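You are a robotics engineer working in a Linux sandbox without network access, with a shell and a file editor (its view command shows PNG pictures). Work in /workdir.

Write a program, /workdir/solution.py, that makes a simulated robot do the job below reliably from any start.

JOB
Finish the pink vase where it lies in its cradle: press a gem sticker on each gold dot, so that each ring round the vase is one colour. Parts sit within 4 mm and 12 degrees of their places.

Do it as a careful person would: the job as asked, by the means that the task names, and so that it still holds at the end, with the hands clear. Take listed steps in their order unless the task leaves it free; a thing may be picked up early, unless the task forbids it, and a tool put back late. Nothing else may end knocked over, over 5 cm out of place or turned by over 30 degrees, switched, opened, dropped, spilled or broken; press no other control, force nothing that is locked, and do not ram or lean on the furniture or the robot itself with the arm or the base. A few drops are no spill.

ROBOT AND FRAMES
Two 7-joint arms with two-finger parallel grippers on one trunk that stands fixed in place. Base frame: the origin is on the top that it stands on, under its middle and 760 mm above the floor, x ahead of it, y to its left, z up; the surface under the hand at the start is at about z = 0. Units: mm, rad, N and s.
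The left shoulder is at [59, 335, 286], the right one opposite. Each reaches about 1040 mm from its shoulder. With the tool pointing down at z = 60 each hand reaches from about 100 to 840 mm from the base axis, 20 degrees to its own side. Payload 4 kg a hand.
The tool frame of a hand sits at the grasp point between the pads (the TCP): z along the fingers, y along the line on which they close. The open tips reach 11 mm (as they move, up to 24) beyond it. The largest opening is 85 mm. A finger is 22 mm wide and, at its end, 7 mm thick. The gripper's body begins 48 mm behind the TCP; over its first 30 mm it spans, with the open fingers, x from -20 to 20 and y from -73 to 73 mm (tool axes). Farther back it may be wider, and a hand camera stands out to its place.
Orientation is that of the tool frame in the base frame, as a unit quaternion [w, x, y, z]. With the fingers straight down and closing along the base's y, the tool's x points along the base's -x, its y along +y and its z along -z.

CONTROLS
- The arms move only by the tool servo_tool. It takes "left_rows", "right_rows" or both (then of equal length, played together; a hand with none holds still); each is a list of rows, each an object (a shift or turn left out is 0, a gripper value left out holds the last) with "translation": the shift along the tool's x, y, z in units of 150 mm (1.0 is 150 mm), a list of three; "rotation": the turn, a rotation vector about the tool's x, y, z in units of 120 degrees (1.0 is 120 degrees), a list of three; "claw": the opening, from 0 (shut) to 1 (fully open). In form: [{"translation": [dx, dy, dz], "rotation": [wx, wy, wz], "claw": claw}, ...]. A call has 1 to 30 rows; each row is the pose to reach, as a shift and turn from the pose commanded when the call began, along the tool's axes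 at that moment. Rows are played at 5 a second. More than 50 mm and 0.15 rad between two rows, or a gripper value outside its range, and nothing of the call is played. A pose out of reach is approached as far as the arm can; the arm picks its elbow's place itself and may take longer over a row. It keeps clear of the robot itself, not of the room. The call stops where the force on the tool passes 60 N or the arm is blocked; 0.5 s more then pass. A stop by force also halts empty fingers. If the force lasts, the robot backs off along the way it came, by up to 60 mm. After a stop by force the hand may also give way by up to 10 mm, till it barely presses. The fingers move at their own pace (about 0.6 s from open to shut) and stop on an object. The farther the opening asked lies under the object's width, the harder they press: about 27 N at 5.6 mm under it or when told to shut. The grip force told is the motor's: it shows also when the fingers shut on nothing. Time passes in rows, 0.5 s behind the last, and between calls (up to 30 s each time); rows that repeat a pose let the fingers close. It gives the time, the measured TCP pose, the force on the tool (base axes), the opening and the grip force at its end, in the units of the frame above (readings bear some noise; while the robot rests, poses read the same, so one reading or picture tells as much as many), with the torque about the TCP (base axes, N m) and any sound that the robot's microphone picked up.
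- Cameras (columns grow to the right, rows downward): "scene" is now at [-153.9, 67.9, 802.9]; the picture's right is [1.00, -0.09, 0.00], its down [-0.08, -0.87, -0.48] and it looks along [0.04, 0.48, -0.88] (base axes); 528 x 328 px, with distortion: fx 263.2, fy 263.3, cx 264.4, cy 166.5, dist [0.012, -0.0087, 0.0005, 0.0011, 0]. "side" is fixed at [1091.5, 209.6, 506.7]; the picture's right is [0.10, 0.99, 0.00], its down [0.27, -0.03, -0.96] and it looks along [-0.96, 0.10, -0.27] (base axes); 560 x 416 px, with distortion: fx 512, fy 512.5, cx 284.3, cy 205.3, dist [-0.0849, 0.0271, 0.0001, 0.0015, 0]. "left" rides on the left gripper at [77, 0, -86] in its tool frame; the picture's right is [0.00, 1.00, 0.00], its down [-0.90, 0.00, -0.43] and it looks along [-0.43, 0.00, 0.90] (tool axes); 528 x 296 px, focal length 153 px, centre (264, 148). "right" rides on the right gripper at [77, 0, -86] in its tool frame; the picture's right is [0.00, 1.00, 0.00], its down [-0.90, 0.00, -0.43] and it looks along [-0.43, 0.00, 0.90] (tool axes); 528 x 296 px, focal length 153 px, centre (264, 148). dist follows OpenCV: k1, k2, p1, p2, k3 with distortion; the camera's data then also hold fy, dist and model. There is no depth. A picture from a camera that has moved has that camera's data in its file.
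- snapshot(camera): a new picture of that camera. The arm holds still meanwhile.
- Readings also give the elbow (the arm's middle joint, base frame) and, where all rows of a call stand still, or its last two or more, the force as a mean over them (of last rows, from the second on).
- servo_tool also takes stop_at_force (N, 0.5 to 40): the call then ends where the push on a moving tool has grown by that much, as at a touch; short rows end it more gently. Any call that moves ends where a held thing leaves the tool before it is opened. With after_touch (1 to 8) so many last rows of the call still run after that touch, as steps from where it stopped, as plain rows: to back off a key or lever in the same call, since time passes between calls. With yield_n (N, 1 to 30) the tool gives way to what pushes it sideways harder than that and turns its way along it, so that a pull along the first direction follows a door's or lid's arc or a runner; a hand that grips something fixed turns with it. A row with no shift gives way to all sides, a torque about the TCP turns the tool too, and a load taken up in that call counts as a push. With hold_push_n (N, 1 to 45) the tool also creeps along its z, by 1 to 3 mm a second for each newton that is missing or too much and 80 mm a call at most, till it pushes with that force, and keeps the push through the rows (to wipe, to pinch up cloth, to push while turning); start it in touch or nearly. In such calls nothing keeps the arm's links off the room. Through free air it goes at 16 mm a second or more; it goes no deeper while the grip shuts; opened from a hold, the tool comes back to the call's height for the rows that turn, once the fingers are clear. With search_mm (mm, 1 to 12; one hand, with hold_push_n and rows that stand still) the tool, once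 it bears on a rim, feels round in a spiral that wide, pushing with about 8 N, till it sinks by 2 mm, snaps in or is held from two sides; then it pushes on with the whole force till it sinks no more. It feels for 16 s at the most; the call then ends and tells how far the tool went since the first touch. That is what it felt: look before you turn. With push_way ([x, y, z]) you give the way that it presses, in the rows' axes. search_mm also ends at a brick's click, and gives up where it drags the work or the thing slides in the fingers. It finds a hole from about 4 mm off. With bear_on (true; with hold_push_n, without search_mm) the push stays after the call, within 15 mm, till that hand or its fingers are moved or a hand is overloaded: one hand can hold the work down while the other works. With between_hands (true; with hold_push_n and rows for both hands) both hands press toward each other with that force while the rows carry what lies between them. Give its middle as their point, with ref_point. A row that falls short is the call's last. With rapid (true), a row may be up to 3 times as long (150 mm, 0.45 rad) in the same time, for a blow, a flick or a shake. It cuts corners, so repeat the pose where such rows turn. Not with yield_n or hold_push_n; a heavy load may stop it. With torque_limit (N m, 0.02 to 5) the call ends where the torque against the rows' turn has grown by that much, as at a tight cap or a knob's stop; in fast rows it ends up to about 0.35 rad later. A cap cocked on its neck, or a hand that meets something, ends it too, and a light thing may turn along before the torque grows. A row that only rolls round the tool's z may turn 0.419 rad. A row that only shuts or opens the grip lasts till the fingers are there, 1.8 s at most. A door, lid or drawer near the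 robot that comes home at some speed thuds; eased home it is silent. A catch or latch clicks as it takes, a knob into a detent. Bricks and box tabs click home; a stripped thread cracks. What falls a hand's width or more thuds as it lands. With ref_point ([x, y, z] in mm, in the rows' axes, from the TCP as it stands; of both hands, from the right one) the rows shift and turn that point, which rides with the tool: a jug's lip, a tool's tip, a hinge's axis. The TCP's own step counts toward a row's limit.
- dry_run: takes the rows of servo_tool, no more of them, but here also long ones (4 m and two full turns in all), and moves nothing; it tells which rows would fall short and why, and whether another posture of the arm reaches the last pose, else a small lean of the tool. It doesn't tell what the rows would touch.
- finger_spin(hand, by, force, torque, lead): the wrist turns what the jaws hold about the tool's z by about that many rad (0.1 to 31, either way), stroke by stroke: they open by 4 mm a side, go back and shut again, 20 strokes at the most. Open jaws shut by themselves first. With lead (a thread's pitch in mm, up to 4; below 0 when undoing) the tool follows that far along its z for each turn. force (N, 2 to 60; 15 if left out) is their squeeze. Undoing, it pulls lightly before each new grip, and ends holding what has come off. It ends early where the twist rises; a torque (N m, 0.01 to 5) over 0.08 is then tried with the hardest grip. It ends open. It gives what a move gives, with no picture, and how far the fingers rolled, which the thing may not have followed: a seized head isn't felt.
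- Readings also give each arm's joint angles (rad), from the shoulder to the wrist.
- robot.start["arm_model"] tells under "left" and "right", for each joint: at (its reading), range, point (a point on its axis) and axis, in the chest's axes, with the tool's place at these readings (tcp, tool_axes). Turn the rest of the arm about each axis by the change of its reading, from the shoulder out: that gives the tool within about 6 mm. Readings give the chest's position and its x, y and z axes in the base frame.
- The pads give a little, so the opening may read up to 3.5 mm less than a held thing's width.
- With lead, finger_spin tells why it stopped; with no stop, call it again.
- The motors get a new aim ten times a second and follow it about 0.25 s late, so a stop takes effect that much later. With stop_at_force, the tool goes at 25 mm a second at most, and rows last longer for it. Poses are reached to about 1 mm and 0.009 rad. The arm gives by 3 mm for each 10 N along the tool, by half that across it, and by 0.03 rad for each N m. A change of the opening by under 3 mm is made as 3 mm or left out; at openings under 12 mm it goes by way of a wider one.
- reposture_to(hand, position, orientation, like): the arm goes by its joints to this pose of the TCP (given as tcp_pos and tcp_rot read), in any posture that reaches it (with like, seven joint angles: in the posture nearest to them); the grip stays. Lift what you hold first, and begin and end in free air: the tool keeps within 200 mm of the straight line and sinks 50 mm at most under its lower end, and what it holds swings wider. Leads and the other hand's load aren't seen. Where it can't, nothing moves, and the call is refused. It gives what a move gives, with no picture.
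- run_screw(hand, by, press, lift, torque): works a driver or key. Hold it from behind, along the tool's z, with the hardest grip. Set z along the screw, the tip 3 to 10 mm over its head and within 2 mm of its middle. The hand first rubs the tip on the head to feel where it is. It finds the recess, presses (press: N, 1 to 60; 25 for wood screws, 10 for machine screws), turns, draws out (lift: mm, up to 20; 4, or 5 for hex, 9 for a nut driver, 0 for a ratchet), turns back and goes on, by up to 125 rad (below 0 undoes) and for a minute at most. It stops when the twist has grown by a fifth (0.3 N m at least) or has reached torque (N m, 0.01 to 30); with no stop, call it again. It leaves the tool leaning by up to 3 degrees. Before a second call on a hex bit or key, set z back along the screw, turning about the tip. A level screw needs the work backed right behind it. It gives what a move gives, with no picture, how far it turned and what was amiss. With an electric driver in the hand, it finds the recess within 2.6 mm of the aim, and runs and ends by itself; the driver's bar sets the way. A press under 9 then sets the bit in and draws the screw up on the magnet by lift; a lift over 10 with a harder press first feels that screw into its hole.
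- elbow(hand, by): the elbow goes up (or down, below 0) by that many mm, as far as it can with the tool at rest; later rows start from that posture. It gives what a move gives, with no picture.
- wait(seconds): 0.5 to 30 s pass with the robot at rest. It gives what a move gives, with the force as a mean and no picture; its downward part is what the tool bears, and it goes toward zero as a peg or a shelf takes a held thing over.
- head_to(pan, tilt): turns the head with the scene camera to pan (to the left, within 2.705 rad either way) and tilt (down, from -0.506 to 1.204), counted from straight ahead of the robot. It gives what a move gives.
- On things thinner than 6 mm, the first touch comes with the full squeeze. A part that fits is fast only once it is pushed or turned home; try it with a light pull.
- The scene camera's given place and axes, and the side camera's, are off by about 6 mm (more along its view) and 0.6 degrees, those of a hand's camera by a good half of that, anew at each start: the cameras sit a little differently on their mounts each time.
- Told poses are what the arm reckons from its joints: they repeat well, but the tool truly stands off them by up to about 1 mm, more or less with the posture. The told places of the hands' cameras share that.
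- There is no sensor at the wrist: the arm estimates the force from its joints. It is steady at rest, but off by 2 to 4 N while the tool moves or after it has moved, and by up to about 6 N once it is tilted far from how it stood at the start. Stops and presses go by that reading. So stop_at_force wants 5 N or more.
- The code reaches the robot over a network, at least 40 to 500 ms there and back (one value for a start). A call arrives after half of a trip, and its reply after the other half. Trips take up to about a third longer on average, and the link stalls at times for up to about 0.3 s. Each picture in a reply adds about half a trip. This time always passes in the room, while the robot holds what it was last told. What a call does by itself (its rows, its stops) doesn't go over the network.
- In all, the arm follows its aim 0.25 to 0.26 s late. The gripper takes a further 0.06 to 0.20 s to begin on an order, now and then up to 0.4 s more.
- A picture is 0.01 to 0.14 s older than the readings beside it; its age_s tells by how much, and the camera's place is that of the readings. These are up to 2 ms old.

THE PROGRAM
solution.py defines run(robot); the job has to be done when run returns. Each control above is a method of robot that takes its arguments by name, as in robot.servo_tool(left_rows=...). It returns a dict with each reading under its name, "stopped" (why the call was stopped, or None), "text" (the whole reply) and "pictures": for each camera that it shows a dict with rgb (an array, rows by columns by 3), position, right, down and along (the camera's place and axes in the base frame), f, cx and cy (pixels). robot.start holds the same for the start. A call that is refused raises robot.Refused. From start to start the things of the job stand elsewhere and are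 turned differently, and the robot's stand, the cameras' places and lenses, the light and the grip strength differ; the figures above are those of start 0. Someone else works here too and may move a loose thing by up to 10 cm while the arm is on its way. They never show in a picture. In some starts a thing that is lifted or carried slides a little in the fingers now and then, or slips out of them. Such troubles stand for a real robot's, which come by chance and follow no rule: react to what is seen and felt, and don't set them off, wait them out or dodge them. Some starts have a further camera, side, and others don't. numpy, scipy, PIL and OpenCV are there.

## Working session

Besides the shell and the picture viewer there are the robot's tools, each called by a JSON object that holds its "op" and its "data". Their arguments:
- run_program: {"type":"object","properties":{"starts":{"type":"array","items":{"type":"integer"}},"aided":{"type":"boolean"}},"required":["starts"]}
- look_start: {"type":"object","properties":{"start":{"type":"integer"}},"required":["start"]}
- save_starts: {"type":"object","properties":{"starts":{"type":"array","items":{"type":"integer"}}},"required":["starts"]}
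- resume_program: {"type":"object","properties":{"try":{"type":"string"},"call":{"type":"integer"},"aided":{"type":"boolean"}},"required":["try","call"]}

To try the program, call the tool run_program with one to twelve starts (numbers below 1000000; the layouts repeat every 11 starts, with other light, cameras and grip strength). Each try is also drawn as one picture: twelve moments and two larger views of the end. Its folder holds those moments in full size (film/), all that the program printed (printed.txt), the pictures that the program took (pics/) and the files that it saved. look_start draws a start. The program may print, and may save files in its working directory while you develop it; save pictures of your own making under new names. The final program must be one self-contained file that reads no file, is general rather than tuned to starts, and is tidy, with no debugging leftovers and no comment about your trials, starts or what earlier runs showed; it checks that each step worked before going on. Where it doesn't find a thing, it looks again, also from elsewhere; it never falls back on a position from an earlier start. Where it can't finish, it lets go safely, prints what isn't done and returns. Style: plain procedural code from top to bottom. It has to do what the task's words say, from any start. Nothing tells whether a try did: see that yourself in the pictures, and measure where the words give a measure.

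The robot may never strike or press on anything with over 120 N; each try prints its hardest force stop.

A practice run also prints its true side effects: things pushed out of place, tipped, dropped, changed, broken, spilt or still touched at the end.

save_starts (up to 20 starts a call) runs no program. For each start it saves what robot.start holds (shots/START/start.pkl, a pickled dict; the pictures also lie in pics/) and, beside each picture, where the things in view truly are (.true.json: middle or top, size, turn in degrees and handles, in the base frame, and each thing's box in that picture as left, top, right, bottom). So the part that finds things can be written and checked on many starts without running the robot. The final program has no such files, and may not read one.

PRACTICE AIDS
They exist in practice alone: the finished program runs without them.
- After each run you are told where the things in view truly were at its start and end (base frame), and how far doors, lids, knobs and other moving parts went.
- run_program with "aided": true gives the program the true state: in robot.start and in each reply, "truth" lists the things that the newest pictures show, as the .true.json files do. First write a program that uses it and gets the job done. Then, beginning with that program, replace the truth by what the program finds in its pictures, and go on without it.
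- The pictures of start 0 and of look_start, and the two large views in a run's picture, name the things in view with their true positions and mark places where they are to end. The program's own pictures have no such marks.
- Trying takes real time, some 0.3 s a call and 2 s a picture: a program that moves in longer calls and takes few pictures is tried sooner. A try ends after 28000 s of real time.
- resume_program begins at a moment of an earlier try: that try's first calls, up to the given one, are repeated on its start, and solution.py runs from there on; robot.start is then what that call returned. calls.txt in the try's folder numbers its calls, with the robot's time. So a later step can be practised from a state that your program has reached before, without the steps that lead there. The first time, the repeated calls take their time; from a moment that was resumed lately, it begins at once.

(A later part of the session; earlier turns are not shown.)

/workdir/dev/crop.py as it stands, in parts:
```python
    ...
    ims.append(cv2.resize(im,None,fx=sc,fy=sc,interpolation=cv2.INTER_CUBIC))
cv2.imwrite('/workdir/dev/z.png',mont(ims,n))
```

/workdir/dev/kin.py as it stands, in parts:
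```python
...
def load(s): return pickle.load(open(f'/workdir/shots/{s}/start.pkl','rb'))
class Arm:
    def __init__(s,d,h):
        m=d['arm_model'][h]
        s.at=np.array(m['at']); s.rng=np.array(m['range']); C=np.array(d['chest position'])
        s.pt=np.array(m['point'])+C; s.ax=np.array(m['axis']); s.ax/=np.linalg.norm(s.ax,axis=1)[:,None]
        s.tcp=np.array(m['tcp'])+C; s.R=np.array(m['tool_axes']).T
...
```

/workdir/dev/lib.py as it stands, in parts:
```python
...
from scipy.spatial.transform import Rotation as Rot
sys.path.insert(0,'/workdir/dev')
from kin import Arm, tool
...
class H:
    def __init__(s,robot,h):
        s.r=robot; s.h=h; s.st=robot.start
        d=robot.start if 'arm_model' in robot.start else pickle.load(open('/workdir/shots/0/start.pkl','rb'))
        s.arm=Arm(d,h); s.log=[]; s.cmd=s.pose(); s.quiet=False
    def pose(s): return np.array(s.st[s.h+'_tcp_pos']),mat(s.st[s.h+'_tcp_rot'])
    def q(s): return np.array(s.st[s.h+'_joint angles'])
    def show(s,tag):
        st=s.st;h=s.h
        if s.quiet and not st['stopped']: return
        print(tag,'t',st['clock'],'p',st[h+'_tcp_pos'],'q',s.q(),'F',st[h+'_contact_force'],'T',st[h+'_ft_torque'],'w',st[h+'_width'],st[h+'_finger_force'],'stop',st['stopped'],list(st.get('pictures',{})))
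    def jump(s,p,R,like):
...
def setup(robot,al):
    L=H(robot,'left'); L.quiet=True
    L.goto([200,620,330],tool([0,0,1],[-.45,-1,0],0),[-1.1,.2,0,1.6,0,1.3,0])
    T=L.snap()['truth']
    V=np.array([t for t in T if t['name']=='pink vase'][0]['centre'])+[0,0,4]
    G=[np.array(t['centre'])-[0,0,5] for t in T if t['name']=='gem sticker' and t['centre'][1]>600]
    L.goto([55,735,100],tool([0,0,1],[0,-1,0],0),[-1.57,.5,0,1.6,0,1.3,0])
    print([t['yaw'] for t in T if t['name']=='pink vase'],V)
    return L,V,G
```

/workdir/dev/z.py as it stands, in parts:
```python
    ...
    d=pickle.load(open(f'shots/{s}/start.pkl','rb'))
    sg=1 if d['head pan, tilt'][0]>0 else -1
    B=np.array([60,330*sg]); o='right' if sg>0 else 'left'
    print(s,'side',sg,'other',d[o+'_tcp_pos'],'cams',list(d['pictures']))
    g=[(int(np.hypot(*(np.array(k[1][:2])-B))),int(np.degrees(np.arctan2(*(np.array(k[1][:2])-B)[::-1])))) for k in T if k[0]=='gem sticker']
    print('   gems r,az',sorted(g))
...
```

```bash
cd /workdir; cat > dev/motion.py <<'EOF'
import pickle
from types import SimpleNamespace

import cv2
import numpy as np
from scipy.optimize import least_squares
from scipy.spatial.transform import Rotation

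UP = np.array([0.0, 0.0, 1.0])

# The hand and the arm (mm).
FINGER_CORNER = np.array([11.0, 0.0, 24.0])  # camera-side end of the fingers, in tool axes
CAMERA_PLACE = np.array([77.0, 0.0, -86.0])
WRIST_PLACE = np.array([0.0, 0.0, -310.0])
LEAST_FOLD = 258.0  # the wrist cannot come much nearer to the shoulder than this
POST_ROOM = 135.0  # kept free round the foot of the head's post

# The work (mm).
VASE_RADIUS = 42.0
GEM_WIDTH = 19.3
GEM_HEIGHT = 10.7


class Trouble(Exception):
    """A step did not work."""


# ---------------------------------------------------------------- geometry

def unit(vector):
    return vector / np.linalg.norm(vector)


def across(vector, normal):
    """The part of a vector that lies in the plane with this normal."""
    return vector - normal * (vector @ normal)


def turn(axis, angle):
    return Rotation.from_rotvec(np.asarray(axis) * angle).as_matrix()


def tool_axes(normal, out, lean):
    """Fingers toward a surface, the camera on the side `out`, the wrist leaning that way."""
    out = unit(across(out, normal))
    x = out * np.cos(lean) - normal * np.sin(lean)
    z = -out * np.sin(lean) - normal * np.cos(lean)
    return np.column_stack([x, np.cross(z, x), z])


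def pose_over(foot, normal, out, lean, height):
    """The pose with the fingers either side of a gem at `foot`, their ends `height` above it."""
    axes = tool_axes(normal, out, lean)
    overlap = np.clip(0.9 / np.tan(lean + 1e-6), 1.5, 11.0)
    corner = foot + unit(across(out, normal)) * overlap + normal * height
    return corner - axes @ FINGER_CORNER, axes


def outward(arm, point):
    return unit(across(point - arm.shoulder, UP))


def within_fold(arm, pose):
    return np.linalg.norm(pose[0] + pose[1] @ WRIST_PLACE - arm.shoulder) >= LEAST_FOLD


def least_lean(arm, foot, normal, out):
    """The smallest lean at which the arm reaches a place so near to its base, or None."""
    for lean in np.radians(np.arange(0, 40, 2)):
        if all(within_fold(arm, pose_over(foot, normal, out, lean, h)) for h in (0, 45)):
            return lean
    return None


def unfolded(arm, pose):
    """A pose in free air, leaned outward as far as the arm needs."""
    place, axes = pose
    step = turn(np.cross(UP, outward(arm, place)), 0.02)
    for _ in range(40):
        if within_fold(arm, (place, axes)):
            break
        axes = step @ axes
    return place, axes


def clear_of_post(pose):
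    parts = [pose[0] + pose[1] @ part for part in (CAMERA_PLACE, WRIST_PLACE * 0.3)]
    return min(np.linalg.norm(part[:2]) for part in parts) > POST_ROOM


def plan_grasp(arm, foot, normal, least=0.0):
    """The side and lean with which to take a gem: upright if possible, and clear of the post."""
    options = []
    for yaw in np.radians(np.arange(-75, 76, 15)):
        out = turn(UP, yaw) @ outward(arm, foot)
        lean = least_lean(arm, foot, normal, out)
        if lean is not None and clear_of_post(pose_over(foot, normal, out, max(lean, least), 0)):
            options.append((max(lean, least) + 0.1 * abs(yaw), out, max(lean, least)))
    if not options:
        raise Trouble("a gem lies out of the hand's reach")
    return min(options, key=lambda option: option[0])[1:]


# ---------------------------------------------------------------- moving

def reading(arm, name):
    return np.array(arm.reply[f"{arm.hand}_{name}"])


def measured_pose(arm):
    return reading(arm, "tcp_pos"), Rotation.from_quat(np.roll(reading(arm, "tcp_rot"), -1)).as_matrix()


def play(arm, poses, opening=None):
    """Plays one row for each pose, with the fingers told to the opening (mm) if one is given."""
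    for first in range(0, len(poses), 30):
        place, axes = arm.aim
        rows = [{"translation": (axes.T @ (p - place) / 150).tolist(),
                 "rotation": (Rotation.from_matrix(axes.T @ r).as_rotvec() / np.radians(120)).tolist()}
                for p, r in poses[first:first + 30]]
        if opening is not None:
            for row in rows:
                row["claw"] = opening / 85
        arm.reply = arm.robot.servo_tool(**{f"{arm.hand}_rows": rows})
        arm.aim = poses[first:first + 30][-1]
        extra=[x for x in arm.reply['text'].split('\n') if not x.startswith(('left','right','clock','chest','head','truth'))]
        if extra: log(arm,'TEXT',extra)
        if arm.reply["stopped"]:
            arm.aim = measured_pose(arm)
            raise Trouble(f"the arm was stopped: {arm.reply['stopped']}")


def steps_between(start, goal, length):
    angle = Rotation.from_matrix(start[1].T @ goal[1]).magnitude()
    return int(np.ceil(max(np.linalg.norm(goal[0] - start[0]) / length, angle / 0.1, 1)))


def blend(start, goal, share):
    twist = Rotation.from_matrix(start[1].T @ goal[1]).as_rotvec()
    return start[0] + (goal[0] - start[0]) * share, start[1] @ turn(twist, share)


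def line(start, goal, length=25.0):
    count = steps_between(start, goal, length)
    return [blend(start, goal, (k + 1) / count) for k in range(count)]


def move(arm, goal, opening=None, length=25.0, rest=1):
    """Goes straight to a pose and rests there for some rows."""
    play(arm, line(arm.aim, goal, length) + [goal] * rest, opening)


def set_fingers(arm, opening):
    play(arm, [arm.aim] * 4, opening)


def shifted(pose, shift):
    return pose[0] + shift, pose[1]


def swung(arm, pose, angle):
    """A pose turned about the axis of the arm's base."""
    swing = turn(UP, angle)
    return arm.shoulder + swing @ (pose[0] - arm.shoulder), swing @ pose[1]


def bearing(arm, point):
    return np.arctan2(*(point - arm.shoulder)[1::-1])


def travel(arm, goal, opening=None):
    """Goes to a pose in free air, above the vase and round the front of the arm's base."""
    start = arm.aim
    level = max(start[0][2], goal[0][2], arm.safe_height)
    first, last = (shifted(pose, UP * (level - pose[0][2])) for pose in (start, goal))
    a, b = bearing(arm, start[0]), bearing(arm, goal[0])
    ends = swung(arm, first, -a), swung(arm, last, -b)
    count = steps_between(*ends, 30.0) + int(abs(b - a) * max(1 / 0.13, (ends[0][0] + ends[1][0])[0] / 60))
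    middle = [swung(arm, blend(*ends, k / count), a + (b - a) * k / count) for k in range(1, count + 1)]
    path = [unfolded(arm, pose) for pose in line(start, first) + middle + line(last, goal)[:-1]] + [goal]
    poses = []
    for pose in path:
        before = poses[-1] if poses else start
        if np.linalg.norm(pose[0] - before[0]) > 0.01 or not np.allclose(pose[1], before[1]):
            poses += [blend(before, pose, k / n) for n in [1 + int(Rotation.from_matrix(before[1].T @ pose[1]).magnitude() / 0.145)] for k in range(1, n + 1)]
    play(arm, poses + [goal] * 2, opening)
    place, axes = measured_pose(arm)
    miss = np.linalg.norm(place - goal[0]); twist = Rotation.from_matrix(axes.T @ goal[1]).magnitude()
    log(arm, 'travel', len(poses), 'miss %.1f %.3f' % (miss, twist), np.round(reading(arm, 'joint angles'), 2))
    if miss > 2.5 or twist > 0.03:
        arm.aim = place, axes
        raise Trouble("the arm fell short of a pose")


def push_along(arm, normal):
    return reading(arm, "contact_force") @ normal


def feel(arm, pose, normal, depth=2.5):
    """Lowers the hand to `depth` under a pose; returns how far above that pose it came to rest."""
    above = shifted(pose, normal * 4)
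    below = shifted(pose, -normal * depth)
    play(arm, line(arm.aim, above, 12.0) + line(above, below, 1.5) + [below] * 2)
    return (measured_pose(arm)[0] - pose[0]) @ normal


def log(arm, *words):
    print('%.0f' % arm.reply['clock'], *words, file=arm.log, flush=True)
EOF
cat > solution.py <<'EOF'
import sys; sys.path.insert(0,'/workdir/dev')
from motion import *
np.set_printoptions(precision=1,suppress=True,linewidth=200)

def snap(arm, tag, **kw):
    r = arm.robot.snapshot(camera=arm.hand)
    arm.shots.append(dict(tag=tag, pic=r['pictures'][arm.hand], truth=r['truth'], pose=measured_pose(arm), width=float(reading(arm,'width')), **kw))
    for t in r['truth']: arm.seen[t['name'], tuple(t['centre']) if 'centre' in t else 0] = t
    return r['truth']

def true_gem(arm, near):
    T=[np.array(t['centre']) for t in arm.reply['truth'] if t['name']=='gem sticker']
    return min(T,key=lambda c:np.linalg.norm(c-near))

def take_posture(arm):
    side = np.sign(arm.shoulder[1])
    out = turn(UP, side*1.1) @ np.array([1.,0,0])
    goal = across(arm.shoulder, UP) + out*320 + UP*330, tool_axes(UP, out, 0)
    arm.reply = arm.robot.reposture_to(hand=arm.hand, position=goal[0].tolist(), orientation=np.roll(Rotation.from_matrix(goal[1]).as_quat(),1).tolist(), like=[-1.1,0.1,0,1.7,0,1.35,0])
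    arm.aim = goal
    log(arm,'posture',reading(arm,'joint angles'))

def view(arm, point, distance, yaw=0, roll=0, lean=0, back=0):
    out = outward(arm, point)
    normal = turn(out, np.radians(roll)) @ UP
    return unfolded(arm, (point + normal*distance - out*back, tool_axes(normal, turn(UP, np.radians(yaw)) @ out, np.radians(lean))))

def run(robot):
    hand = 'left' if robot.start['head pan, tilt'][0] > 0 else 'right'
    shoulder = np.array(robot.start['arm_model'][hand]['point'][1]) + robot.start['chest position']
    shoulder[:2] = (np.array(robot.start['arm_model'][hand]['point'][0]) + robot.start['chest position'])[:2]
    arm = SimpleNamespace(robot=robot, hand=hand, reply=robot.start, shoulder=shoulder, safe_height=175.0, log=open('log.txt','w'), shots=[], seen={})
    try:
        work(arm)
    finally:
        pickle.dump(arm.shots, open('shots.pkl','wb'))

def work(arm):
    side = np.sign(arm.shoulder[1])
    take_posture(arm)
    T = snap(arm,'first')
    V = np.array([t for t in T if t['name']=='pink vase'][0]['centre']) + [0,0,4]
    top = V + UP*42
    for kw in [dict(distance=150), dict(distance=110,yaw=55), dict(distance=100,roll=25,lean=10), dict(distance=75,lean=25,back=10), dict(distance=100,roll=-25,lean=10), dict(distance=110,yaw=-55)]:
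        travel(arm, view(arm, top, **kw)); snap(arm,'vase')
    base = across(arm.shoulder, UP)
    far = base + np.array([0,side*400,0]); near = base + np.array([0,-side*150,0])
    for kw in [dict(distance=150,back=70), dict(distance=110,back=0,yaw=30)]:
        travel(arm, view(arm, far, **kw)); snap(arm,'tile')
    for kw in [dict(distance=175,back=30,yaw=40*side), dict(distance=175,back=30,yaw=-40*side)]:
        p=view(arm, near, **kw); log(arm,'view',p[0],p[0]+p[1]@CAMERA_PLACE)
        travel(arm, p); snap(arm,'tile')
    gems = []
    for (n,c),t in arm.seen.items():
        if n=='gem sticker' and all(np.linalg.norm(np.array(c)-UP*5-g)>5 for g in gems): gems.append(np.array(c)-UP*5)
    log(arm,'gems',len(gems))
    gems.sort(key=lambda g:np.linalg.norm((g-base)[:2]))
    gems=[gems[i] for i in (0,5,1,6,2,7,3,8,4,9,10) if i<len(gems)]
    axis = np.array([0,side,0.])
    sites = [(i,1) for i in range(7)] + [(i,-1) for i in range(3,7)]
    for gem,(i,row) in zip(gems,sites):
        normal = turn(axis, np.radians(22.5)*row) @ UP
        dot = V + axis*(i-3)*24 + normal*42
        out, lean = plan_grasp(arm, gem, UP, least_lean(arm, dot, normal, axis))
        log(arm,'GEM',gem,'dot',dot,'out',out,'lean %.0f'%np.degrees(lean))
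        pose = pose_over(gem, UP, out, lean, 0)
        travel(arm, shifted(pose, UP*35), 30); snap(arm,'hover',gem=gem)
        h = feel(arm, pose, UP); log(arm,'tile felt %.1f %.1f'%(h,push_along(arm,UP)), true_gem(arm,gem))
        move(arm, shifted(pose, UP*(h+1.3)), rest=2); set_fingers(arm, 0)
        log(arm,'grip',reading(arm,'width'),reading(arm,'finger_force'),'h %.1f'%((measured_pose(arm)[0]-pose[0])[2]-h))
        move(arm, shifted(pose, UP*25), length=10); snap(arm,'held')
        pose = pose_over(dot, normal, axis, lean, 0)
        travel(arm, shifted(pose, normal*40)); snap(arm,'dot',dot=dot)
        P,R=measured_pose(arm); log(arm,'in hand',R.T@(true_gem(arm,P)-P),reading(arm,'width'))
        if reading(arm,'width')<10: log(arm,'LOST'); snap(arm,'lost'); continue
        for attempt in range(6):
            h = feel(arm, pose, normal, 1.0); o=['h %.1f F %.1f'%(h,push_along(arm,normal))]
            move(arm, shifted(pose, normal*(h+1.5))); move(arm, shifted(pose, normal*(h+.7)), 18.6, rest=3)
            rest = push_along(arm,normal); o.append('g%.1f'%reading(arm,'finger_force'))
            for depth in np.arange(0.1,2.6,0.3):
                move(arm, shifted(pose, normal*(h-depth))); o.append('%.1f'%(push_along(arm,normal)-rest))
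                if push_along(arm,normal)-rest>1.5: break
            before = true_gem(arm,dot)
            set_fingers(arm, 26); snap(arm,'released',dot=dot)
            after = true_gem(arm,dot); log(arm,*o,after-dot-normal*5.3)
            if np.linalg.norm(after-before)<2.3: break
            move(arm, shifted(pose, normal*.7)); set_fingers(arm, 0); move(arm, shifted(pose, normal*4))
        move(arm, shifted(pose, normal*16), length=8); set_fingers(arm, 0)
        t = feel(arm, shifted(pose, normal*GEM_HEIGHT), normal); log(arm,'top %.1f %.1f'%(t,push_along(arm,normal)))
        move(arm, shifted(pose, normal*20), length=5); move(arm, shifted(pose, normal*40), 30); snap(arm,'done',dot=dot)
        log(arm,'END',true_gem(arm,dot)-dot-normal*5.3)
    for kw in [dict(distance=100,roll=25,lean=10), dict(distance=100,roll=-25,lean=10), dict(distance=150)]:
        travel(arm, view(arm, top, **kw), 85); snap(arm,'final')
EOF
python3 -c "import sys; sys.path.insert(0,'/workdir'); import solution"
```

```text
(no output)
```

{"op": "run_program", "data": {"starts": [7,1], "aided": true}}

```text
start 7: the program crashed; ended at 304 s after 157 calls; force stops 0; side effects: vase gem is still touched; picture: runs/020_start7/film.png
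truly, at the start (base frame, mm): gem sticker middle [29.0, 708.0, 14.0], turned -96.0 degrees; gem sticker middle [46.0, 238.0, 14.0], turned -87.0 degrees; gem sticker middle [35.0, 757.0, 14.0], turned -96.0 degrees; gem sticker middle [48.0, 188.0, 14.0], turned -87.0 degrees; gem sticker middle [123.0, 697.0, 14.0], turned -96.0 degrees; gem sticker middle [93.0, 240.0, 14.0], turned -87.0 degrees; gem sticker middle [128.0, 747.0, 14.0], turned -96.0 degrees; gem sticker middle [-1.0, 235.0, 14.0], turned -87.0 degrees; gem sticker middle [1.0, 185.0, 14.0], turned -87.0 degrees; gem sticker middle [82.0, 752.0, 14.0], turned -96.0 degrees; gem sticker middle [76.0, 703.0, 14.0], turned -96.0 degrees; table tripod middle [264.0, 84.0, 67.0], turned 8.0 degrees; tripod leg middle [336.0, 94.0, 26.0], turned to -0.0 degrees (shut 0.0, open 62.0); medium vase middle [429.0, 388.0, 96.0], turned -90.0 degrees; tripod leg middle [237.0, 18.0, 26.0], turned to -0.0 degrees (shut 0.0, open 62.0); tall vase middle [394.0, 297.0, 113.0], turned -90.0 degrees
truly, at the end (base frame, mm): gem sticker middle [29.0, 708.0, 14.0], turned -96.0 degrees; gem sticker middle [103.0, 433.0, 108.0], turned 82.0 degrees; gem sticker middle [35.0, 758.0, 14.0], turned -96.0 degrees; gem sticker middle [48.0, 188.0, 14.0], turned -87.0 degrees; gem sticker middle [102.0, 457.0, 108.0], turned -76.0 degrees; gem sticker middle [102.0, 481.0, 108.0], turned 75.0 degrees; gem sticker middle [128.0, 747.0, 14.0], turned -96.0 degrees; gem sticker middle [145.0, 212.0, 154.0], turned -14.0 degrees; gem sticker middle [2.0, 186.0, 14.0], turned -87.0 degrees; gem sticker middle [82.0, 752.0, 14.0], turned -96.0 degrees; gem sticker middle [103.0, 506.0, 108.0], turned -104.0 degrees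; tripod leg middle [221.0, 141.0, 26.0], turned to -0.0 degrees (shut 0.0, open 62.0); sticker tile middle [47.0, 213.0, 5.0], turned -87.0 degrees; table tripod middle [264.0, 84.0, 67.0], turned 8.0 degrees; tripod leg middle [237.0, 18.0, 26.0], turned to -0.0 degrees (shut 0.0, open 62.0); tripod leg middle [336.0, 94.0, 26.0], turned to -0.0 degrees (shut 0.0, open 62.0)
truly, parts that move: tripod leg turns from 0 (shut) to 62 (open) degrees: -0 at the start, -0 to -0 on the way, -0 at the end; tripod leg turns from 0 (shut) to 62 (open) degrees: -0 at the start, -0 to -0 on the way, -0 at the end; tripod leg turns from 0 (shut) to 62 (open) degrees: -0 at the start, -0 to -0 on the way, -0 at the end; tripod leg turns from 0 (shut) to 62 (open) degrees: -0 at the start, -0 to -0 on the way, -0 at the end
Traceback (most recent call last):
  File "solution.py", line 34, in run
    work(arm)
    ~~~~^^^^^
  File "solution.py", line 73, in work
    travel(arm, shifted(pose, normal*40)); snap(arm,'dot',dot=dot)
    ~~~~~~^^^^^^^^^^^^^^^^^^^^^^^^^^^^^^^
  File "/workdir/dev/motion.py", line 192, in travel
    raise Trouble("the arm fell short of a pose")
motion.Trouble: the arm fell short of a pose

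start 1: the program crashed; ended at 291 s after 145 calls; force stops 0; side effects: none; picture: runs/020_start1/film.png
truly, at the start (base frame, mm): gem sticker middle [134.0, -706.0, 14.0], turned 85.0 degrees; gem sticker middle [62.0, -189.0, 14.0], turned 124.0 degrees; gem sticker middle [130.0, -756.0, 14.0], turned 85.0 degrees; gem sticker middle [34.0, -147.0, 14.0], turned 124.0 degrees; gem sticker middle [40.0, -698.0, 14.0], turned 85.0 degrees; gem sticker middle [22.0, -215.0, 14.0], turned 124.0 degrees; gem sticker middle [36.0, -748.0, 14.0], turned 85.0 degrees; gem sticker middle [101.0, -163.0, 14.0], turned 124.0 degrees; gem sticker middle [73.0, -121.0, 14.0], turned 124.0 degrees; gem sticker middle [83.0, -752.0, 14.0], turned 85.0 degrees; gem sticker middle [87.0, -702.0, 14.0], turned 85.0 degrees
truly, at the end (base frame, mm): gem sticker middle [133.0, -706.0, 14.0], turned 85.0 degrees; gem sticker middle [-4.0, -480.0, 108.0], turned -25.0 degrees; gem sticker middle [129.0, -756.0, 14.0], turned 85.0 degrees; gem sticker middle [34.0, -148.0, 14.0], turned 123.0 degrees; gem sticker middle [-3.0, -457.0, 108.0], turned 76.0 degrees; gem sticker middle [-4.0, -433.0, 108.0], turned -105.0 degrees; gem sticker middle [35.0, -748.0, 14.0], turned 85.0 degrees; gem sticker middle [105.0, -166.0, 14.0], turned 130.0 degrees; gem sticker middle [73.0, -122.0, 14.0], turned 123.0 degrees; gem sticker middle [82.0, -752.0, 14.0], turned 85.0 degrees; gem sticker middle [87.0, -184.0, 14.0], turned -112.0 degrees; sticker tile middle [48.0, -169.0, 5.0], turned 123.0 degrees; tripod leg middle [-121.0, -141.0, 26.0], turned to -0.0 degrees (shut 0.0, open 62.0); table tripod middle [-164.0, -84.0, 67.0], turned -172.0 degrees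; tripod leg middle [-137.0, -18.0, 26.0], turned to -0.0 degrees (shut 0.0, open 62.0); tripod leg middle [-236.0, -94.0, 26.0], turned to -0.0 degrees (shut 0.0, open 62.0)
truly, parts that move: tripod leg turns from 0 (shut) to 62 (open) degrees: -0 at the start, -0 to -0 on the way, -0 at the end; tripod leg turns from 0 (shut) to 62 (open) degrees: -0 at the start, -0 to -0 on the way, -0 at the end; tripod leg turns from 0 (shut) to 62 (open) degrees: -0 at the start, -0 to -0 on the way, -0 at the end; tripod leg turns from 0 (shut) to 62 (open) degrees: -0 at the start, -0 to -0 on the way, -0 at the end
Traceback (most recent call last):
  File "solution.py", line 34, in run
    work(arm)
    ~~~~^^^^^
  File "solution.py", line 71, in work
    move(arm, shifted(pose, UP*25), length=10); snap(arm,'held')
    ~~~~^^^^^^^^^^^^^^^^^^^^^^^^^^^^^^^^^^^^^^
  File "/workdir/dev/motion.py", line 150, in move
    play(arm, line(arm.aim, goal, length) + [goal] * rest, opening)
    ~~~~^^^^^^^^^^^^^^^^^^^^^^^^^^^^^^^^^^^^^^^^^^^^^^^^^^^^^^^^^^^
  File "/workdir/dev/motion.py", line 130, in play
    raise Trouble(f"the arm was stopped: {arm.reply['stopped']}")
motion.Trouble: the arm was stopped: stopped in row 3 (right hand): the held thing left the tool; the commanded pose is now the measured one
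```

```bash
cd /workdir; cut -c1-330 runs/020_start7/log.txt; echo; cut -c1-330 runs/020_start1/log.txt
```

```text
8 posture [-0.8  0.   0.3  1.8 -0.   1.4  0. ]
12 travel 11 miss 0.7 0.006 [-0.9 -0.3  0.3  2.3  0.1  1.2 -0.2]
17 travel 12 miss 0.3 0.006 [-1.2 -0.2  0.2  2.4  0.1  1.  -1. ]
21 travel 11 miss 0.3 0.002 [-0.8  0.2 -0.   2.2  0.3  1.2 -0.8]
24 travel 8 miss 0.1 0.004 [-1.3  0.2  0.1  2.2 -0.   1.2  0. ]
28 travel 8 miss 0.5 0.004 [-1.8  0.2  0.3  2.2 -0.3  1.2  0.9]
32 travel 11 miss 0.1 0.002 [-1.5 -0.2 -0.   2.4 -0.   1.   1. ]
36 travel 14 miss 0.6 0.004 [-1.5  0.3  0.   2.1 -0.   0.8  0. ]
40 travel 10 miss 0.4 0.005 [-1.5  0.5  0.1  1.9 -0.1  0.7 -0.4]
40 view [ 60.  210.2 175. ] [109.5 138.3 250.5]
52 travel 46 miss 0.8 0.004 [ 0.3 -0.2 -1.   2.5 -0.2  1.  -0.2]
52 view [ 60.  210.2 175. ] [ 10.5 138.3 250.5]
57 travel 14 miss 0.3 0.005 [ 0.7 -0.2 -0.7  2.5 -0.1  0.9  0.9]
57 gems 11
57 GEM [ 46. 238.   9.] dot [101.1 433.  102.8] out [ 0.1 -1.   0. ] lean 32
62 travel 17 miss 0.4 0.001 [ 1.1  0.7 -0.6  2.5  0.3  0.7 -0.6]
66 tile felt -0.7 9.1 [ 46. 238.  14.]
70 grip 20.1 23.2 h 1.1
80 travel 31 miss 0.5 0.005 [-0.7  0.4  0.5  2.2 -0.1  1.2 -0.5]
80 in hand [ 7.2  0.4 20.8] 20.1
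96 h 0.5 F 4.0 g23.1 0.5 0.4 0.7 0.7 3.3 [-0.1  0.   0.3]
102 top 0.0 7.0
105 END [-0.1  0.   0.3]
105 GEM [123. 697.   9.] dot [101.1 457.  102.8] out [0.2 1.  0. ] lean 4
111 travel 18 miss 0.6 0.005 [-1.1  0.6  0.4  2.  -0.3  0.7  0.3]
114 tile felt -0.4 6.5 [123. 697.  14.]
118 grip 20.1 22.5 h 1.0
125 travel 17 miss 0.9 0.007 [-0.3  0.1  0.4  2.4  0.2  1.  -1. ]
125 in hand [ 0.4  0.3 19.7] 20.1
142 h 0.4 F 2.0 g1.6 0.4 0.6 0.5 0.6 0.6 1.8 [ 2.9  0.  -1.7]
157 h 0.6 F 4.0 g1.6 0.1 2.1 [-0.1  0.   0.3]
164 top -0.8 8.1
166 END [-0.1  0.   0.3]
166 GEM [ 93. 240.   9.] dot [101.1 481.  102.8] out [ 0.3 -0.9  0. ] lean 32
176 travel 31 miss 0.7 0.004 [ 0.8  0.6 -0.5  2.4  0.3  0.7 -0.4]
179 tile felt -0.6 8.0 [ 93. 240.  14.]
183 grip 19.5 23.2 h 1.0
193 travel 30 miss 0.7 0.006 [-0.8  0.5  0.5  2.1 -0.1  1.3 -0.4]
193 in hand [ 7.   0.4 20.5] 19.5
203 h 0.5 F 4.0 g1.6 1.8 [-0.1  0.   0.3]
210 top 0.1 6.7
213 END [-0.1  0.   0.3]
213 GEM [ 76. 703.   9.] dot [101.1 505.  102.8] out [0. 1. 0.] lean 0
219 travel 18 miss 0.7 0.006 [-1.2  0.6  0.4  2.1 -0.4  0.6  0.4]
222 tile felt -0.5 6.3 [ 76. 703.  14.]
226 grip 20.1 22.7 h 1.1
232 travel 16 miss 0.6 0.001 [-0.4  0.2  0.4  2.4  0.3  0.9 -0.9]
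232 in hand [-0.5 -0.2 18.7] 20.1
247 h 0.5 F 6.0 g1.5 0.6 -1.0 -0.5 1.6 [ 2.9  0.  -0.7]
268 h 0.6 F 5.4 g1.0 1.5 -0.2 -0.5 1.4 1.1 0.9 3.2 [-0.1  1.   0.3]
275 top 0.1 11.5
278 END [-0.1  1.   0.3]
278 GEM [ -1. 235.   9.] dot [101.1 529.  102.8] out [-0.5 -0.8  0. ] lean 28
289 travel 38 miss 0.3 0.002 [ 1.6  0.7 -0.8  2.4  0.5  0.8 -0.7]
292 tile felt -0.6 9.1 [ -1. 235.  14.]
296 grip 20.1 23.3 h 1.0
303 travel 38 miss 325.8 2.426 [ 0.6  0.3 -0.5  2.2  0.1  1.2 -0.4]

8 posture [-0.9  0.   0.2  1.8 -0.   1.4  0. ]
13 travel 15 miss 1.2 0.002 [-1.2 -0.3  0.4  2.3  0.1  1.2 -0.2]
17 travel 12 miss 0.3 0.001 [-0.9 -0.3  0.7  2.4  0.2  1.   0.6]
21 travel 11 miss 0.5 0.002 [-1.4  0.3  1.3  2.2 -0.4  1.3  1.2]
24 travel 8 miss 0.3 0.002 [-0.8  0.5  1.4  2.2 -0.3  1.3  0.6]
28 travel 8 miss 0.4 0.005 [-0.1  0.7  1.7  2.2 -0.3  1.2  0.1]
32 travel 11 miss 0.5 0.003 [-0.2  0.6  2.3  2.4 -0.4  1.2 -0.1]
36 travel 15 miss 0.4 0.004 [-0.7  0.5  1.2  2.1 -0.6  0.9  0.7]
40 travel 10 miss 0.8 0.004 [-1.   0.6  0.9  2.  -0.6  0.9  1.1]
40 view [  60.1 -210.   175. ] [ 109.6 -138.1  250.5]
53 travel 49 miss 0.1 0.003 [ 1.6 -0.1  0.   2.5  0.   0.9 -0.7]
53 view [  60.1 -210.   175. ] [  10.6 -138.1  250.5]
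58 travel 14 miss 0.4 0.003 [ 1.7 -0.1  0.1  2.5  0.   0.9  0.7]
58 gems 11
58 GEM [  22. -215.    9.] dot [  -1.1 -433.   102.8] out [-0.7  0.7  0. ] lean 28
62 travel 12 miss 0.6 0.005 [ 2.1  0.5 -0.1  2.5  0.3  0.7 -0. ]
65 tile felt -0.4 7.1 [  22. -215.   14.]
69 grip 19.2 30.4 h 0.9
81 travel 42 miss 0.6 0.004 [-1.4  0.6  1.2  2.2 -0.3  1.3  1.4]
81 in hand [ 6.4  0.7 20.3] 19.2
94 h 0.2 F 4.9 g2.9 1.5 1.4 3.9 [-0.9  0.   0.3]
100 top -0.5 6.4
103 END [-0.9  0.   0.3]
103 GEM [  40. -698.    9.] dot [  -1.1 -457.   102.8] out [-0.1 -1.   0. ] lean 0
109 travel 22 miss 0.6 0.004 [-0.9  0.8  1.1  2.1 -1.   0.9  1. ]
113 tile felt -0.5 6.3 [  40. -698.   14.]
116 grip 19.9 31.2 h 1.0
124 travel 19 miss 0.6 0.005 [-1.5  0.3  1.4  2.4 -0.4  1.1  1.6]
124 in hand [-0.5  0.6 18.8] 19.9
141 h 0.2 F 3.8 g2.7 0.2 0.8 0.9 0.2 -0.1 2.6 [-3.9  0.  -1.7]
155 h 0.5 F 4.4 g2.4 2.7 [0.1 0.  0.3]
161 top -0.2 6.0
164 END [0.1 0.  0.3]
164 GEM [  62. -189.    9.] dot [  -1.1 -481.   102.8] out [0.5 0.9 0. ] lean 24
176 travel 46 miss 0.7 0.005 [ 1.3  0.5  0.1  2.5 -0.2  0.6 -0.1]
180 tile felt -0.2 6.7 [  61. -189.   14.]
183 grip 19.9 31.2 h 0.5
196 travel 44 miss 0.6 0.002 [-1.4  0.6  1.1  2.2 -0.4  1.3  1.3]
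196 in hand [ 6.4  0.5 20.1] 19.9
205 h -0.1 F 3.2 g2.9 2.4 [-0.9  1.   0.3]
212 top -0.2 6.1
215 END [-0.9  1.   0.3]
215 GEM [  87. -702.    9.] dot [  -1.1 -505.   102.8] out [ 0.1 -1.   0. ] lean 0
221 travel 21 miss 0.7 0.005 [-0.8  0.7  1.   2.1 -0.9  0.8  0.9]
224 tile felt -0.5 4.4 [  87. -702.   14.]
228 grip 19.6 30.9 h 0.9
235 travel 18 miss 0.6 0.006 [-1.5  0.3  1.2  2.3 -0.5  1.1  1.5]
235 in hand [-0.5  0.5 19. ] 19.6
246 h -0.1 F 6.2 g2.7 -0.1 2.0 [-3.9 -1.  -1.7]
262 h 0.7 F 4.9 g2.1 1.4 1.4 2.3 [-0.9 -1.   0.3]
269 top -0.3 6.2
272 END [-0.9 25.   0.3]
272 GEM [ 101. -163.    9.] dot [  -1.1 -529.   102.8] out [0.2 1.  0. ] lean 16
282 travel 40 miss 0.6 0.004 [ 1.2  0.4 -0.2  2.4  0.1  0.6 -0.2]
286 tile felt 0.3 12.1 [ 105. -163.   14.]
290 grip 18.4 31.2 h 4.9
291 TEXT ['stopped in row 3 (right hand): the held thing left the tool; the commanded pose is now the measured one']
```

```bash
cd /workdir; tail -4 runs/020_start7/calls.txt; cat > dev/sh.py <<'EOF'
import pickle,sys,cv2,numpy as np
# usage: sh.py RUN ncols scale crop(x0,y0,x1,y1|-) idx...
S=pickle.load(open(sys.argv[1]+'/shots.pkl','rb')); nc=int(sys.argv[2]); sc=float(sys.argv[3])
cr=None if sys.argv[4]=='-' else [int(v) for v in sys.argv[4].split(',')]
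sel=[]
for a in sys.argv[5:]:
    sel+= [int(a)%len(S)] if a.lstrip('-').isdigit() else [i for i,s in enumerate(S) if s['tag']==a]
ims=[]
for i in sel:
    im=np.ascontiguousarray(S[i]['pic']['rgb'][...,::-1])
    if cr: im=im[cr[1]:cr[3],cr[0]:cr[2]]
    im=cv2.resize(im,None,fx=sc,fy=sc,interpolation=cv2.INTER_CUBIC); cv2.putText(im,f"{i} {S[i]['tag']}",(3,14),0,.5,(0,255,255),1); ims.append(im)
while len(ims)%nc: ims.append(ims[0]*0)
cv2.imwrite('/workdir/dev/z.png',np.vstack([np.hstack(ims[i:i+nc]) for i in range(0,len(ims),nc)]))
EOF
python3 dev/sh.py runs/020_start1 3 2.2 164,70,364,240 -6 -5 -4 -3 -2 -1
```

```text
154 297.4 s servo_tool
155 297.8 s snapshot
156 302.3 s servo_tool
157 303.4 s servo_tool
```

View /workdir/dev/z.png

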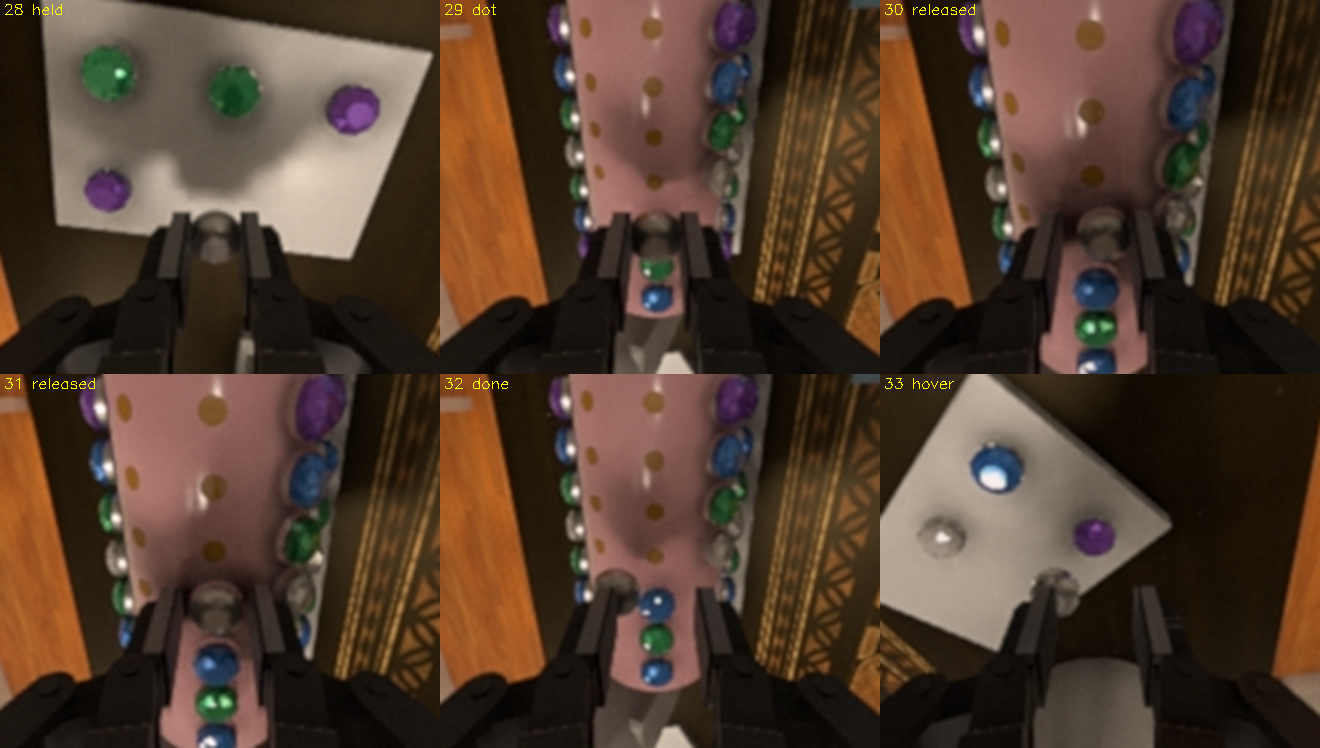

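```bash
cd /workdir; cp solution.py dev/aided1.py; cat > solution.py <<'EOF'
import sys; sys.path.insert(0,'/workdir/dev')
from aided1 import *
import aided1
def work(arm):
    take_posture(arm)
    gem=np.array([-1,235,9.]); axis=np.array([0,1.,0]); normal=turn(axis,np.radians(22.5))@UP; dot=np.array([101.1,529,102.8])
    out, lean = plan_grasp(arm, gem, UP, 0)
    pose = shifted(pose_over(gem, UP, out, lean, 0),UP*25)
    travel(arm, view(arm, np.array([60,180,0.]), distance=175,back=30))
    travel(arm,pose)
    real=arm.robot.servo_tool
    class R:
        def servo_tool(s,**kw):
            try: print('DRY',arm.robot0.dry_run(**kw)['text'][:900])
            except Exception as e: print('dry',e)
            r=real(**kw); print([l for l in r['text'].split('\n') if not l.startswith(('right','chest','head','truth'))],r['stopped']); return r
    arm.robot0=arm.robot; arm.robot=R()
    travel(arm, shifted(pose_over(dot, normal, axis, lean, 0), normal*40))
aided1.work=work
EOF
```

```text
(no output)
```

{"op": "run_program", "data": {"starts": [7], "aided": true}}

```text
start 7: the program crashed; ended at 29 s after 8 calls; force stops 0; side effects: none; picture: runs/021_start7/film.png
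truly, at the start (base frame, mm): gem sticker middle [29.0, 708.0, 14.0], turned -96.0 degrees; gem sticker middle [46.0, 238.0, 14.0], turned -87.0 degrees; gem sticker middle [35.0, 757.0, 14.0], turned -96.0 degrees; gem sticker middle [48.0, 188.0, 14.0], turned -87.0 degrees; gem sticker middle [123.0, 697.0, 14.0], turned -96.0 degrees; gem sticker middle [93.0, 240.0, 14.0], turned -87.0 degrees; gem sticker middle [128.0, 747.0, 14.0], turned -96.0 degrees; gem sticker middle [-1.0, 235.0, 14.0], turned -87.0 degrees; gem sticker middle [1.0, 185.0, 14.0], turned -87.0 degrees; gem sticker middle [82.0, 752.0, 14.0], turned -96.0 degrees; gem sticker middle [76.0, 703.0, 14.0], turned -96.0 degrees; table tripod middle [264.0, 84.0, 67.0], turned 8.0 degrees; tripod leg middle [336.0, 94.0, 26.0], turned to -0.0 degrees (shut 0.0, open 62.0); medium vase middle [429.0, 388.0, 96.0], turned -90.0 degrees; tripod leg middle [237.0, 18.0, 26.0], turned to -0.0 degrees (shut 0.0, open 62.0); tall vase middle [394.0, 297.0, 113.0], turned -90.0 degrees
truly, at the end (base frame, mm): gem sticker middle [29.0, 708.0, 14.0], turned -96.0 degrees; gem sticker middle [46.0, 238.0, 14.0], turned -87.0 degrees; gem sticker middle [35.0, 757.0, 14.0], turned -96.0 degrees; gem sticker middle [48.0, 188.0, 14.0], turned -87.0 degrees; gem sticker middle [123.0, 697.0, 14.0], turned -96.0 degrees; gem sticker middle [93.0, 240.0, 14.0], turned -87.0 degrees; gem sticker middle [128.0, 747.0, 14.0], turned -96.0 degrees; gem sticker middle [-1.0, 235.0, 14.0], turned -87.0 degrees; gem sticker middle [1.0, 185.0, 14.0], turned -87.0 degrees; gem sticker middle [82.0, 752.0, 14.0], turned -96.0 degrees; gem sticker middle [76.0, 703.0, 14.0], turned -96.0 degrees; tripod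 leg middle [221.0, 141.0, 26.0], turned to -0.0 degrees (shut 0.0, open 62.0); sticker tile middle [47.0, 213.0, 5.0], turned -87.0 degrees; table tripod middle [264.0, 84.0, 67.0], turned 8.0 degrees; tripod leg middle [237.0, 18.0, 26.0], turned to -0.0 degrees (shut 0.0, open 62.0); tripod leg middle [336.0, 94.0, 26.0], turned to -0.0 degrees (shut 0.0, open 62.0)
truly, parts that move: tripod leg turns from 0 (shut) to 62 (open) degrees: -0 at the start, -0 to -0 on the way, -0 at the end; tripod leg turns from 0 (shut) to 62 (open) degrees: -0 at the start, -0 to -0 on the way, -0 at the end; tripod leg turns from 0 (shut) to 62 (open) degrees: -0 at the start, -0 to -0 on the way, -0 at the end
DRY left hand would fall short: row 18, 19, 20, 21, 22, 23, 24, 25, 26, 27, 28, 29, 30 (row 18: the arm would meet the other arm; short by 19.0 mm and 0.14 rad; another posture of the arm reaches the last pose)
['clock: 27.1', 'left_tcp_pos: [156.7, 213.2, 174.5]', 'left_tcp_rot: [-0.159, 0.902, -0.345, -0.205]', 'left_contact_force: [-1.6, -1.0, 1.3]', 'left_ft_torque: [-0.12, -0.25, -0.2]', 'left_width: 85.1', 'left_finger_force: 0.1', 'left_joint angles: [-1.265, -0.731, -1.648, 2.183, -0.379, 1.358, 0.649]', 'left_elbow: [-36.8, 61.0, 595.0]', 'left hand out of reach, approached as far as the arm can: row 18 (row 18: the arm would meet the other arm; short by 19.0 mm and 0.14 rad)', "left joints allow a turn about the tool's z of: [1.047, 0.0]"] None
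DRY left hand would fall short: row 1, 2, 3, 4, 5, 6, 7, 8, 9, 10 (row 1: the arm would meet the other arm; short by 21.0 mm and 0.122 rad; another posture of the arm reaches the last pose)
['clock: 28.5', 'left_tcp_pos: [156.5, 213.1, 174.5]', 'left_tcp_rot: [-0.158, 0.902, -0.345, -0.204]', 'left_contact_force: [-1.6, -0.8, 1.3]', 'left_ft_torque: [-0.15, -0.24, -0.19]', 'left_width: 85.1', 'left_finger_force: 0.1', 'left_joint angles: [-1.264, -0.731, -1.646, 2.185, -0.377, 1.356, 0.649]', 'left_elbow: [-38.0, 61.0, 595.0]', 'left hand out of reach, approached as far as the arm can: row 1 (row 1: the arm would meet the other arm; short by 21.0 mm and 0.122 rad)', "left joints allow a turn about the tool's z of: [1.047, 0.0]"] None
Traceback (most recent call last):
  File "/workdir/dev/aided1.py", line 34, in run
    work(arm)
    ~~~~^^^^^
  File "solution.py", line 18, in work
    travel(arm, shifted(pose_over(dot, normal, axis, lean, 0), normal*40))
    ~~~~~~^^^^^^^^^^^^^^^^^^^^^^^^^^^^^^^^^^^^^^^^^^^^^^^^^^^^^^^^^^^^^^^^
  File "/workdir/dev/motion.py", line 192, in travel
    raise Trouble("the arm fell short of a pose")
motion.Trouble: the arm fell short of a pose
```

```bash
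cd /workdir; cat runs/021_start7/log.txt; cut -c1-1200 runs/021_start7/printed.txt | head -20
```

```text
8 posture [-1.   0.   0.2  1.8 -0.   1.4  0. ]
18 travel 38 miss 0.3 0.002 [ 0.1 -0.4 -1.1  2.5 -0.3  1.   0.7]
22 travel 13 miss 0.5 0.005 [-0.3 -0.8 -2.1  2.4 -0.7  0.9  1. ]
28 travel 38 miss 320.7 2.341 [-1.3 -0.7 -1.6  2.2 -0.4  1.4  0.7]
DRY left hand would fall short: row 18, 19, 20, 21, 22, 23, 24, 25, 26, 27, 28, 29, 30 (row 18: the arm would meet the other arm; short by 19.0 mm and 0.14 rad; another posture of the arm reaches the last pose)
['clock: 27.1', 'left_tcp_pos: [156.7, 213.2, 174.5]', 'left_tcp_rot: [-0.159, 0.902, -0.345, -0.205]', 'left_contact_force: [-1.6, -1.0, 1.3]', 'left_ft_torque: [-0.12, -0.25, -0.2]', 'left_width: 85.1', 'left_finger_force: 0.1', 'left_joint angles: [-1.265, -0.731, -1.648, 2.183, -0.379, 1.358, 0.649]', 'left_elbow: [-36.8, 61.0, 595.0]', 'left hand out of reach, approached as far as the arm can: row 18 (row 18: the arm would meet the other arm; short by 19.0 mm and 0.14 rad)', "left joints allow a turn about the tool's z of: [1.047, 0.0]"] None
DRY left hand would fall short: row 1, 2, 3, 4, 5, 6, 7, 8, 9, 10 (row 1: the arm would meet the other arm; short by 21.0 mm and 0.122 rad; another posture of the arm reaches the last pose)
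['clock: 28.5', 'left_tcp_pos: [156.5, 213.1, 174.5]', 'left_tcp_rot: [-0.158, 0.902, -0.345, -0.204]', 'left_contact_force: [-1.6, -0.8, 1.3]', 'left_ft_torque: [-0.15, -0.24, -0.19]', 'left_width: 85.1', 'left_finger_force: 0.1', 'left_joint angles: [-1.264, -0.731, -1.646, 2.185, -0.377, 1.356, 0.649]', 'left_elbow: [-38.0, 61.0, 595.0]', 'left hand out of reach, approached as far as the arm can: row 1 (row 1: the arm would meet the other arm; short by 21.0 mm and 0.122 rad)', "left joints allow a turn about the tool's z of: [1.047, 0.0]"] None
Traceback (most recent call last):
  File "/workdir/dev/aided1.py", line 34, in run
    work(arm)
    ~~~~^^^^^
  File "solution.py", line 18, in work
    travel(arm, shifted(pose_over(dot, normal, axis, lean, 0), normal*40))
    ~~~~~~^^^^^^^^^^^^^^^^^^^^^^^^^^^^^^^^^^^^^^^^^^^^^^^^^^^^^^^^^^^^^^^^
  File "/workdir/dev/motion.py", line 192, in travel
    raise Trouble("the arm fell short of a pose")
motion.Trouble: the arm fell short of a pose
```

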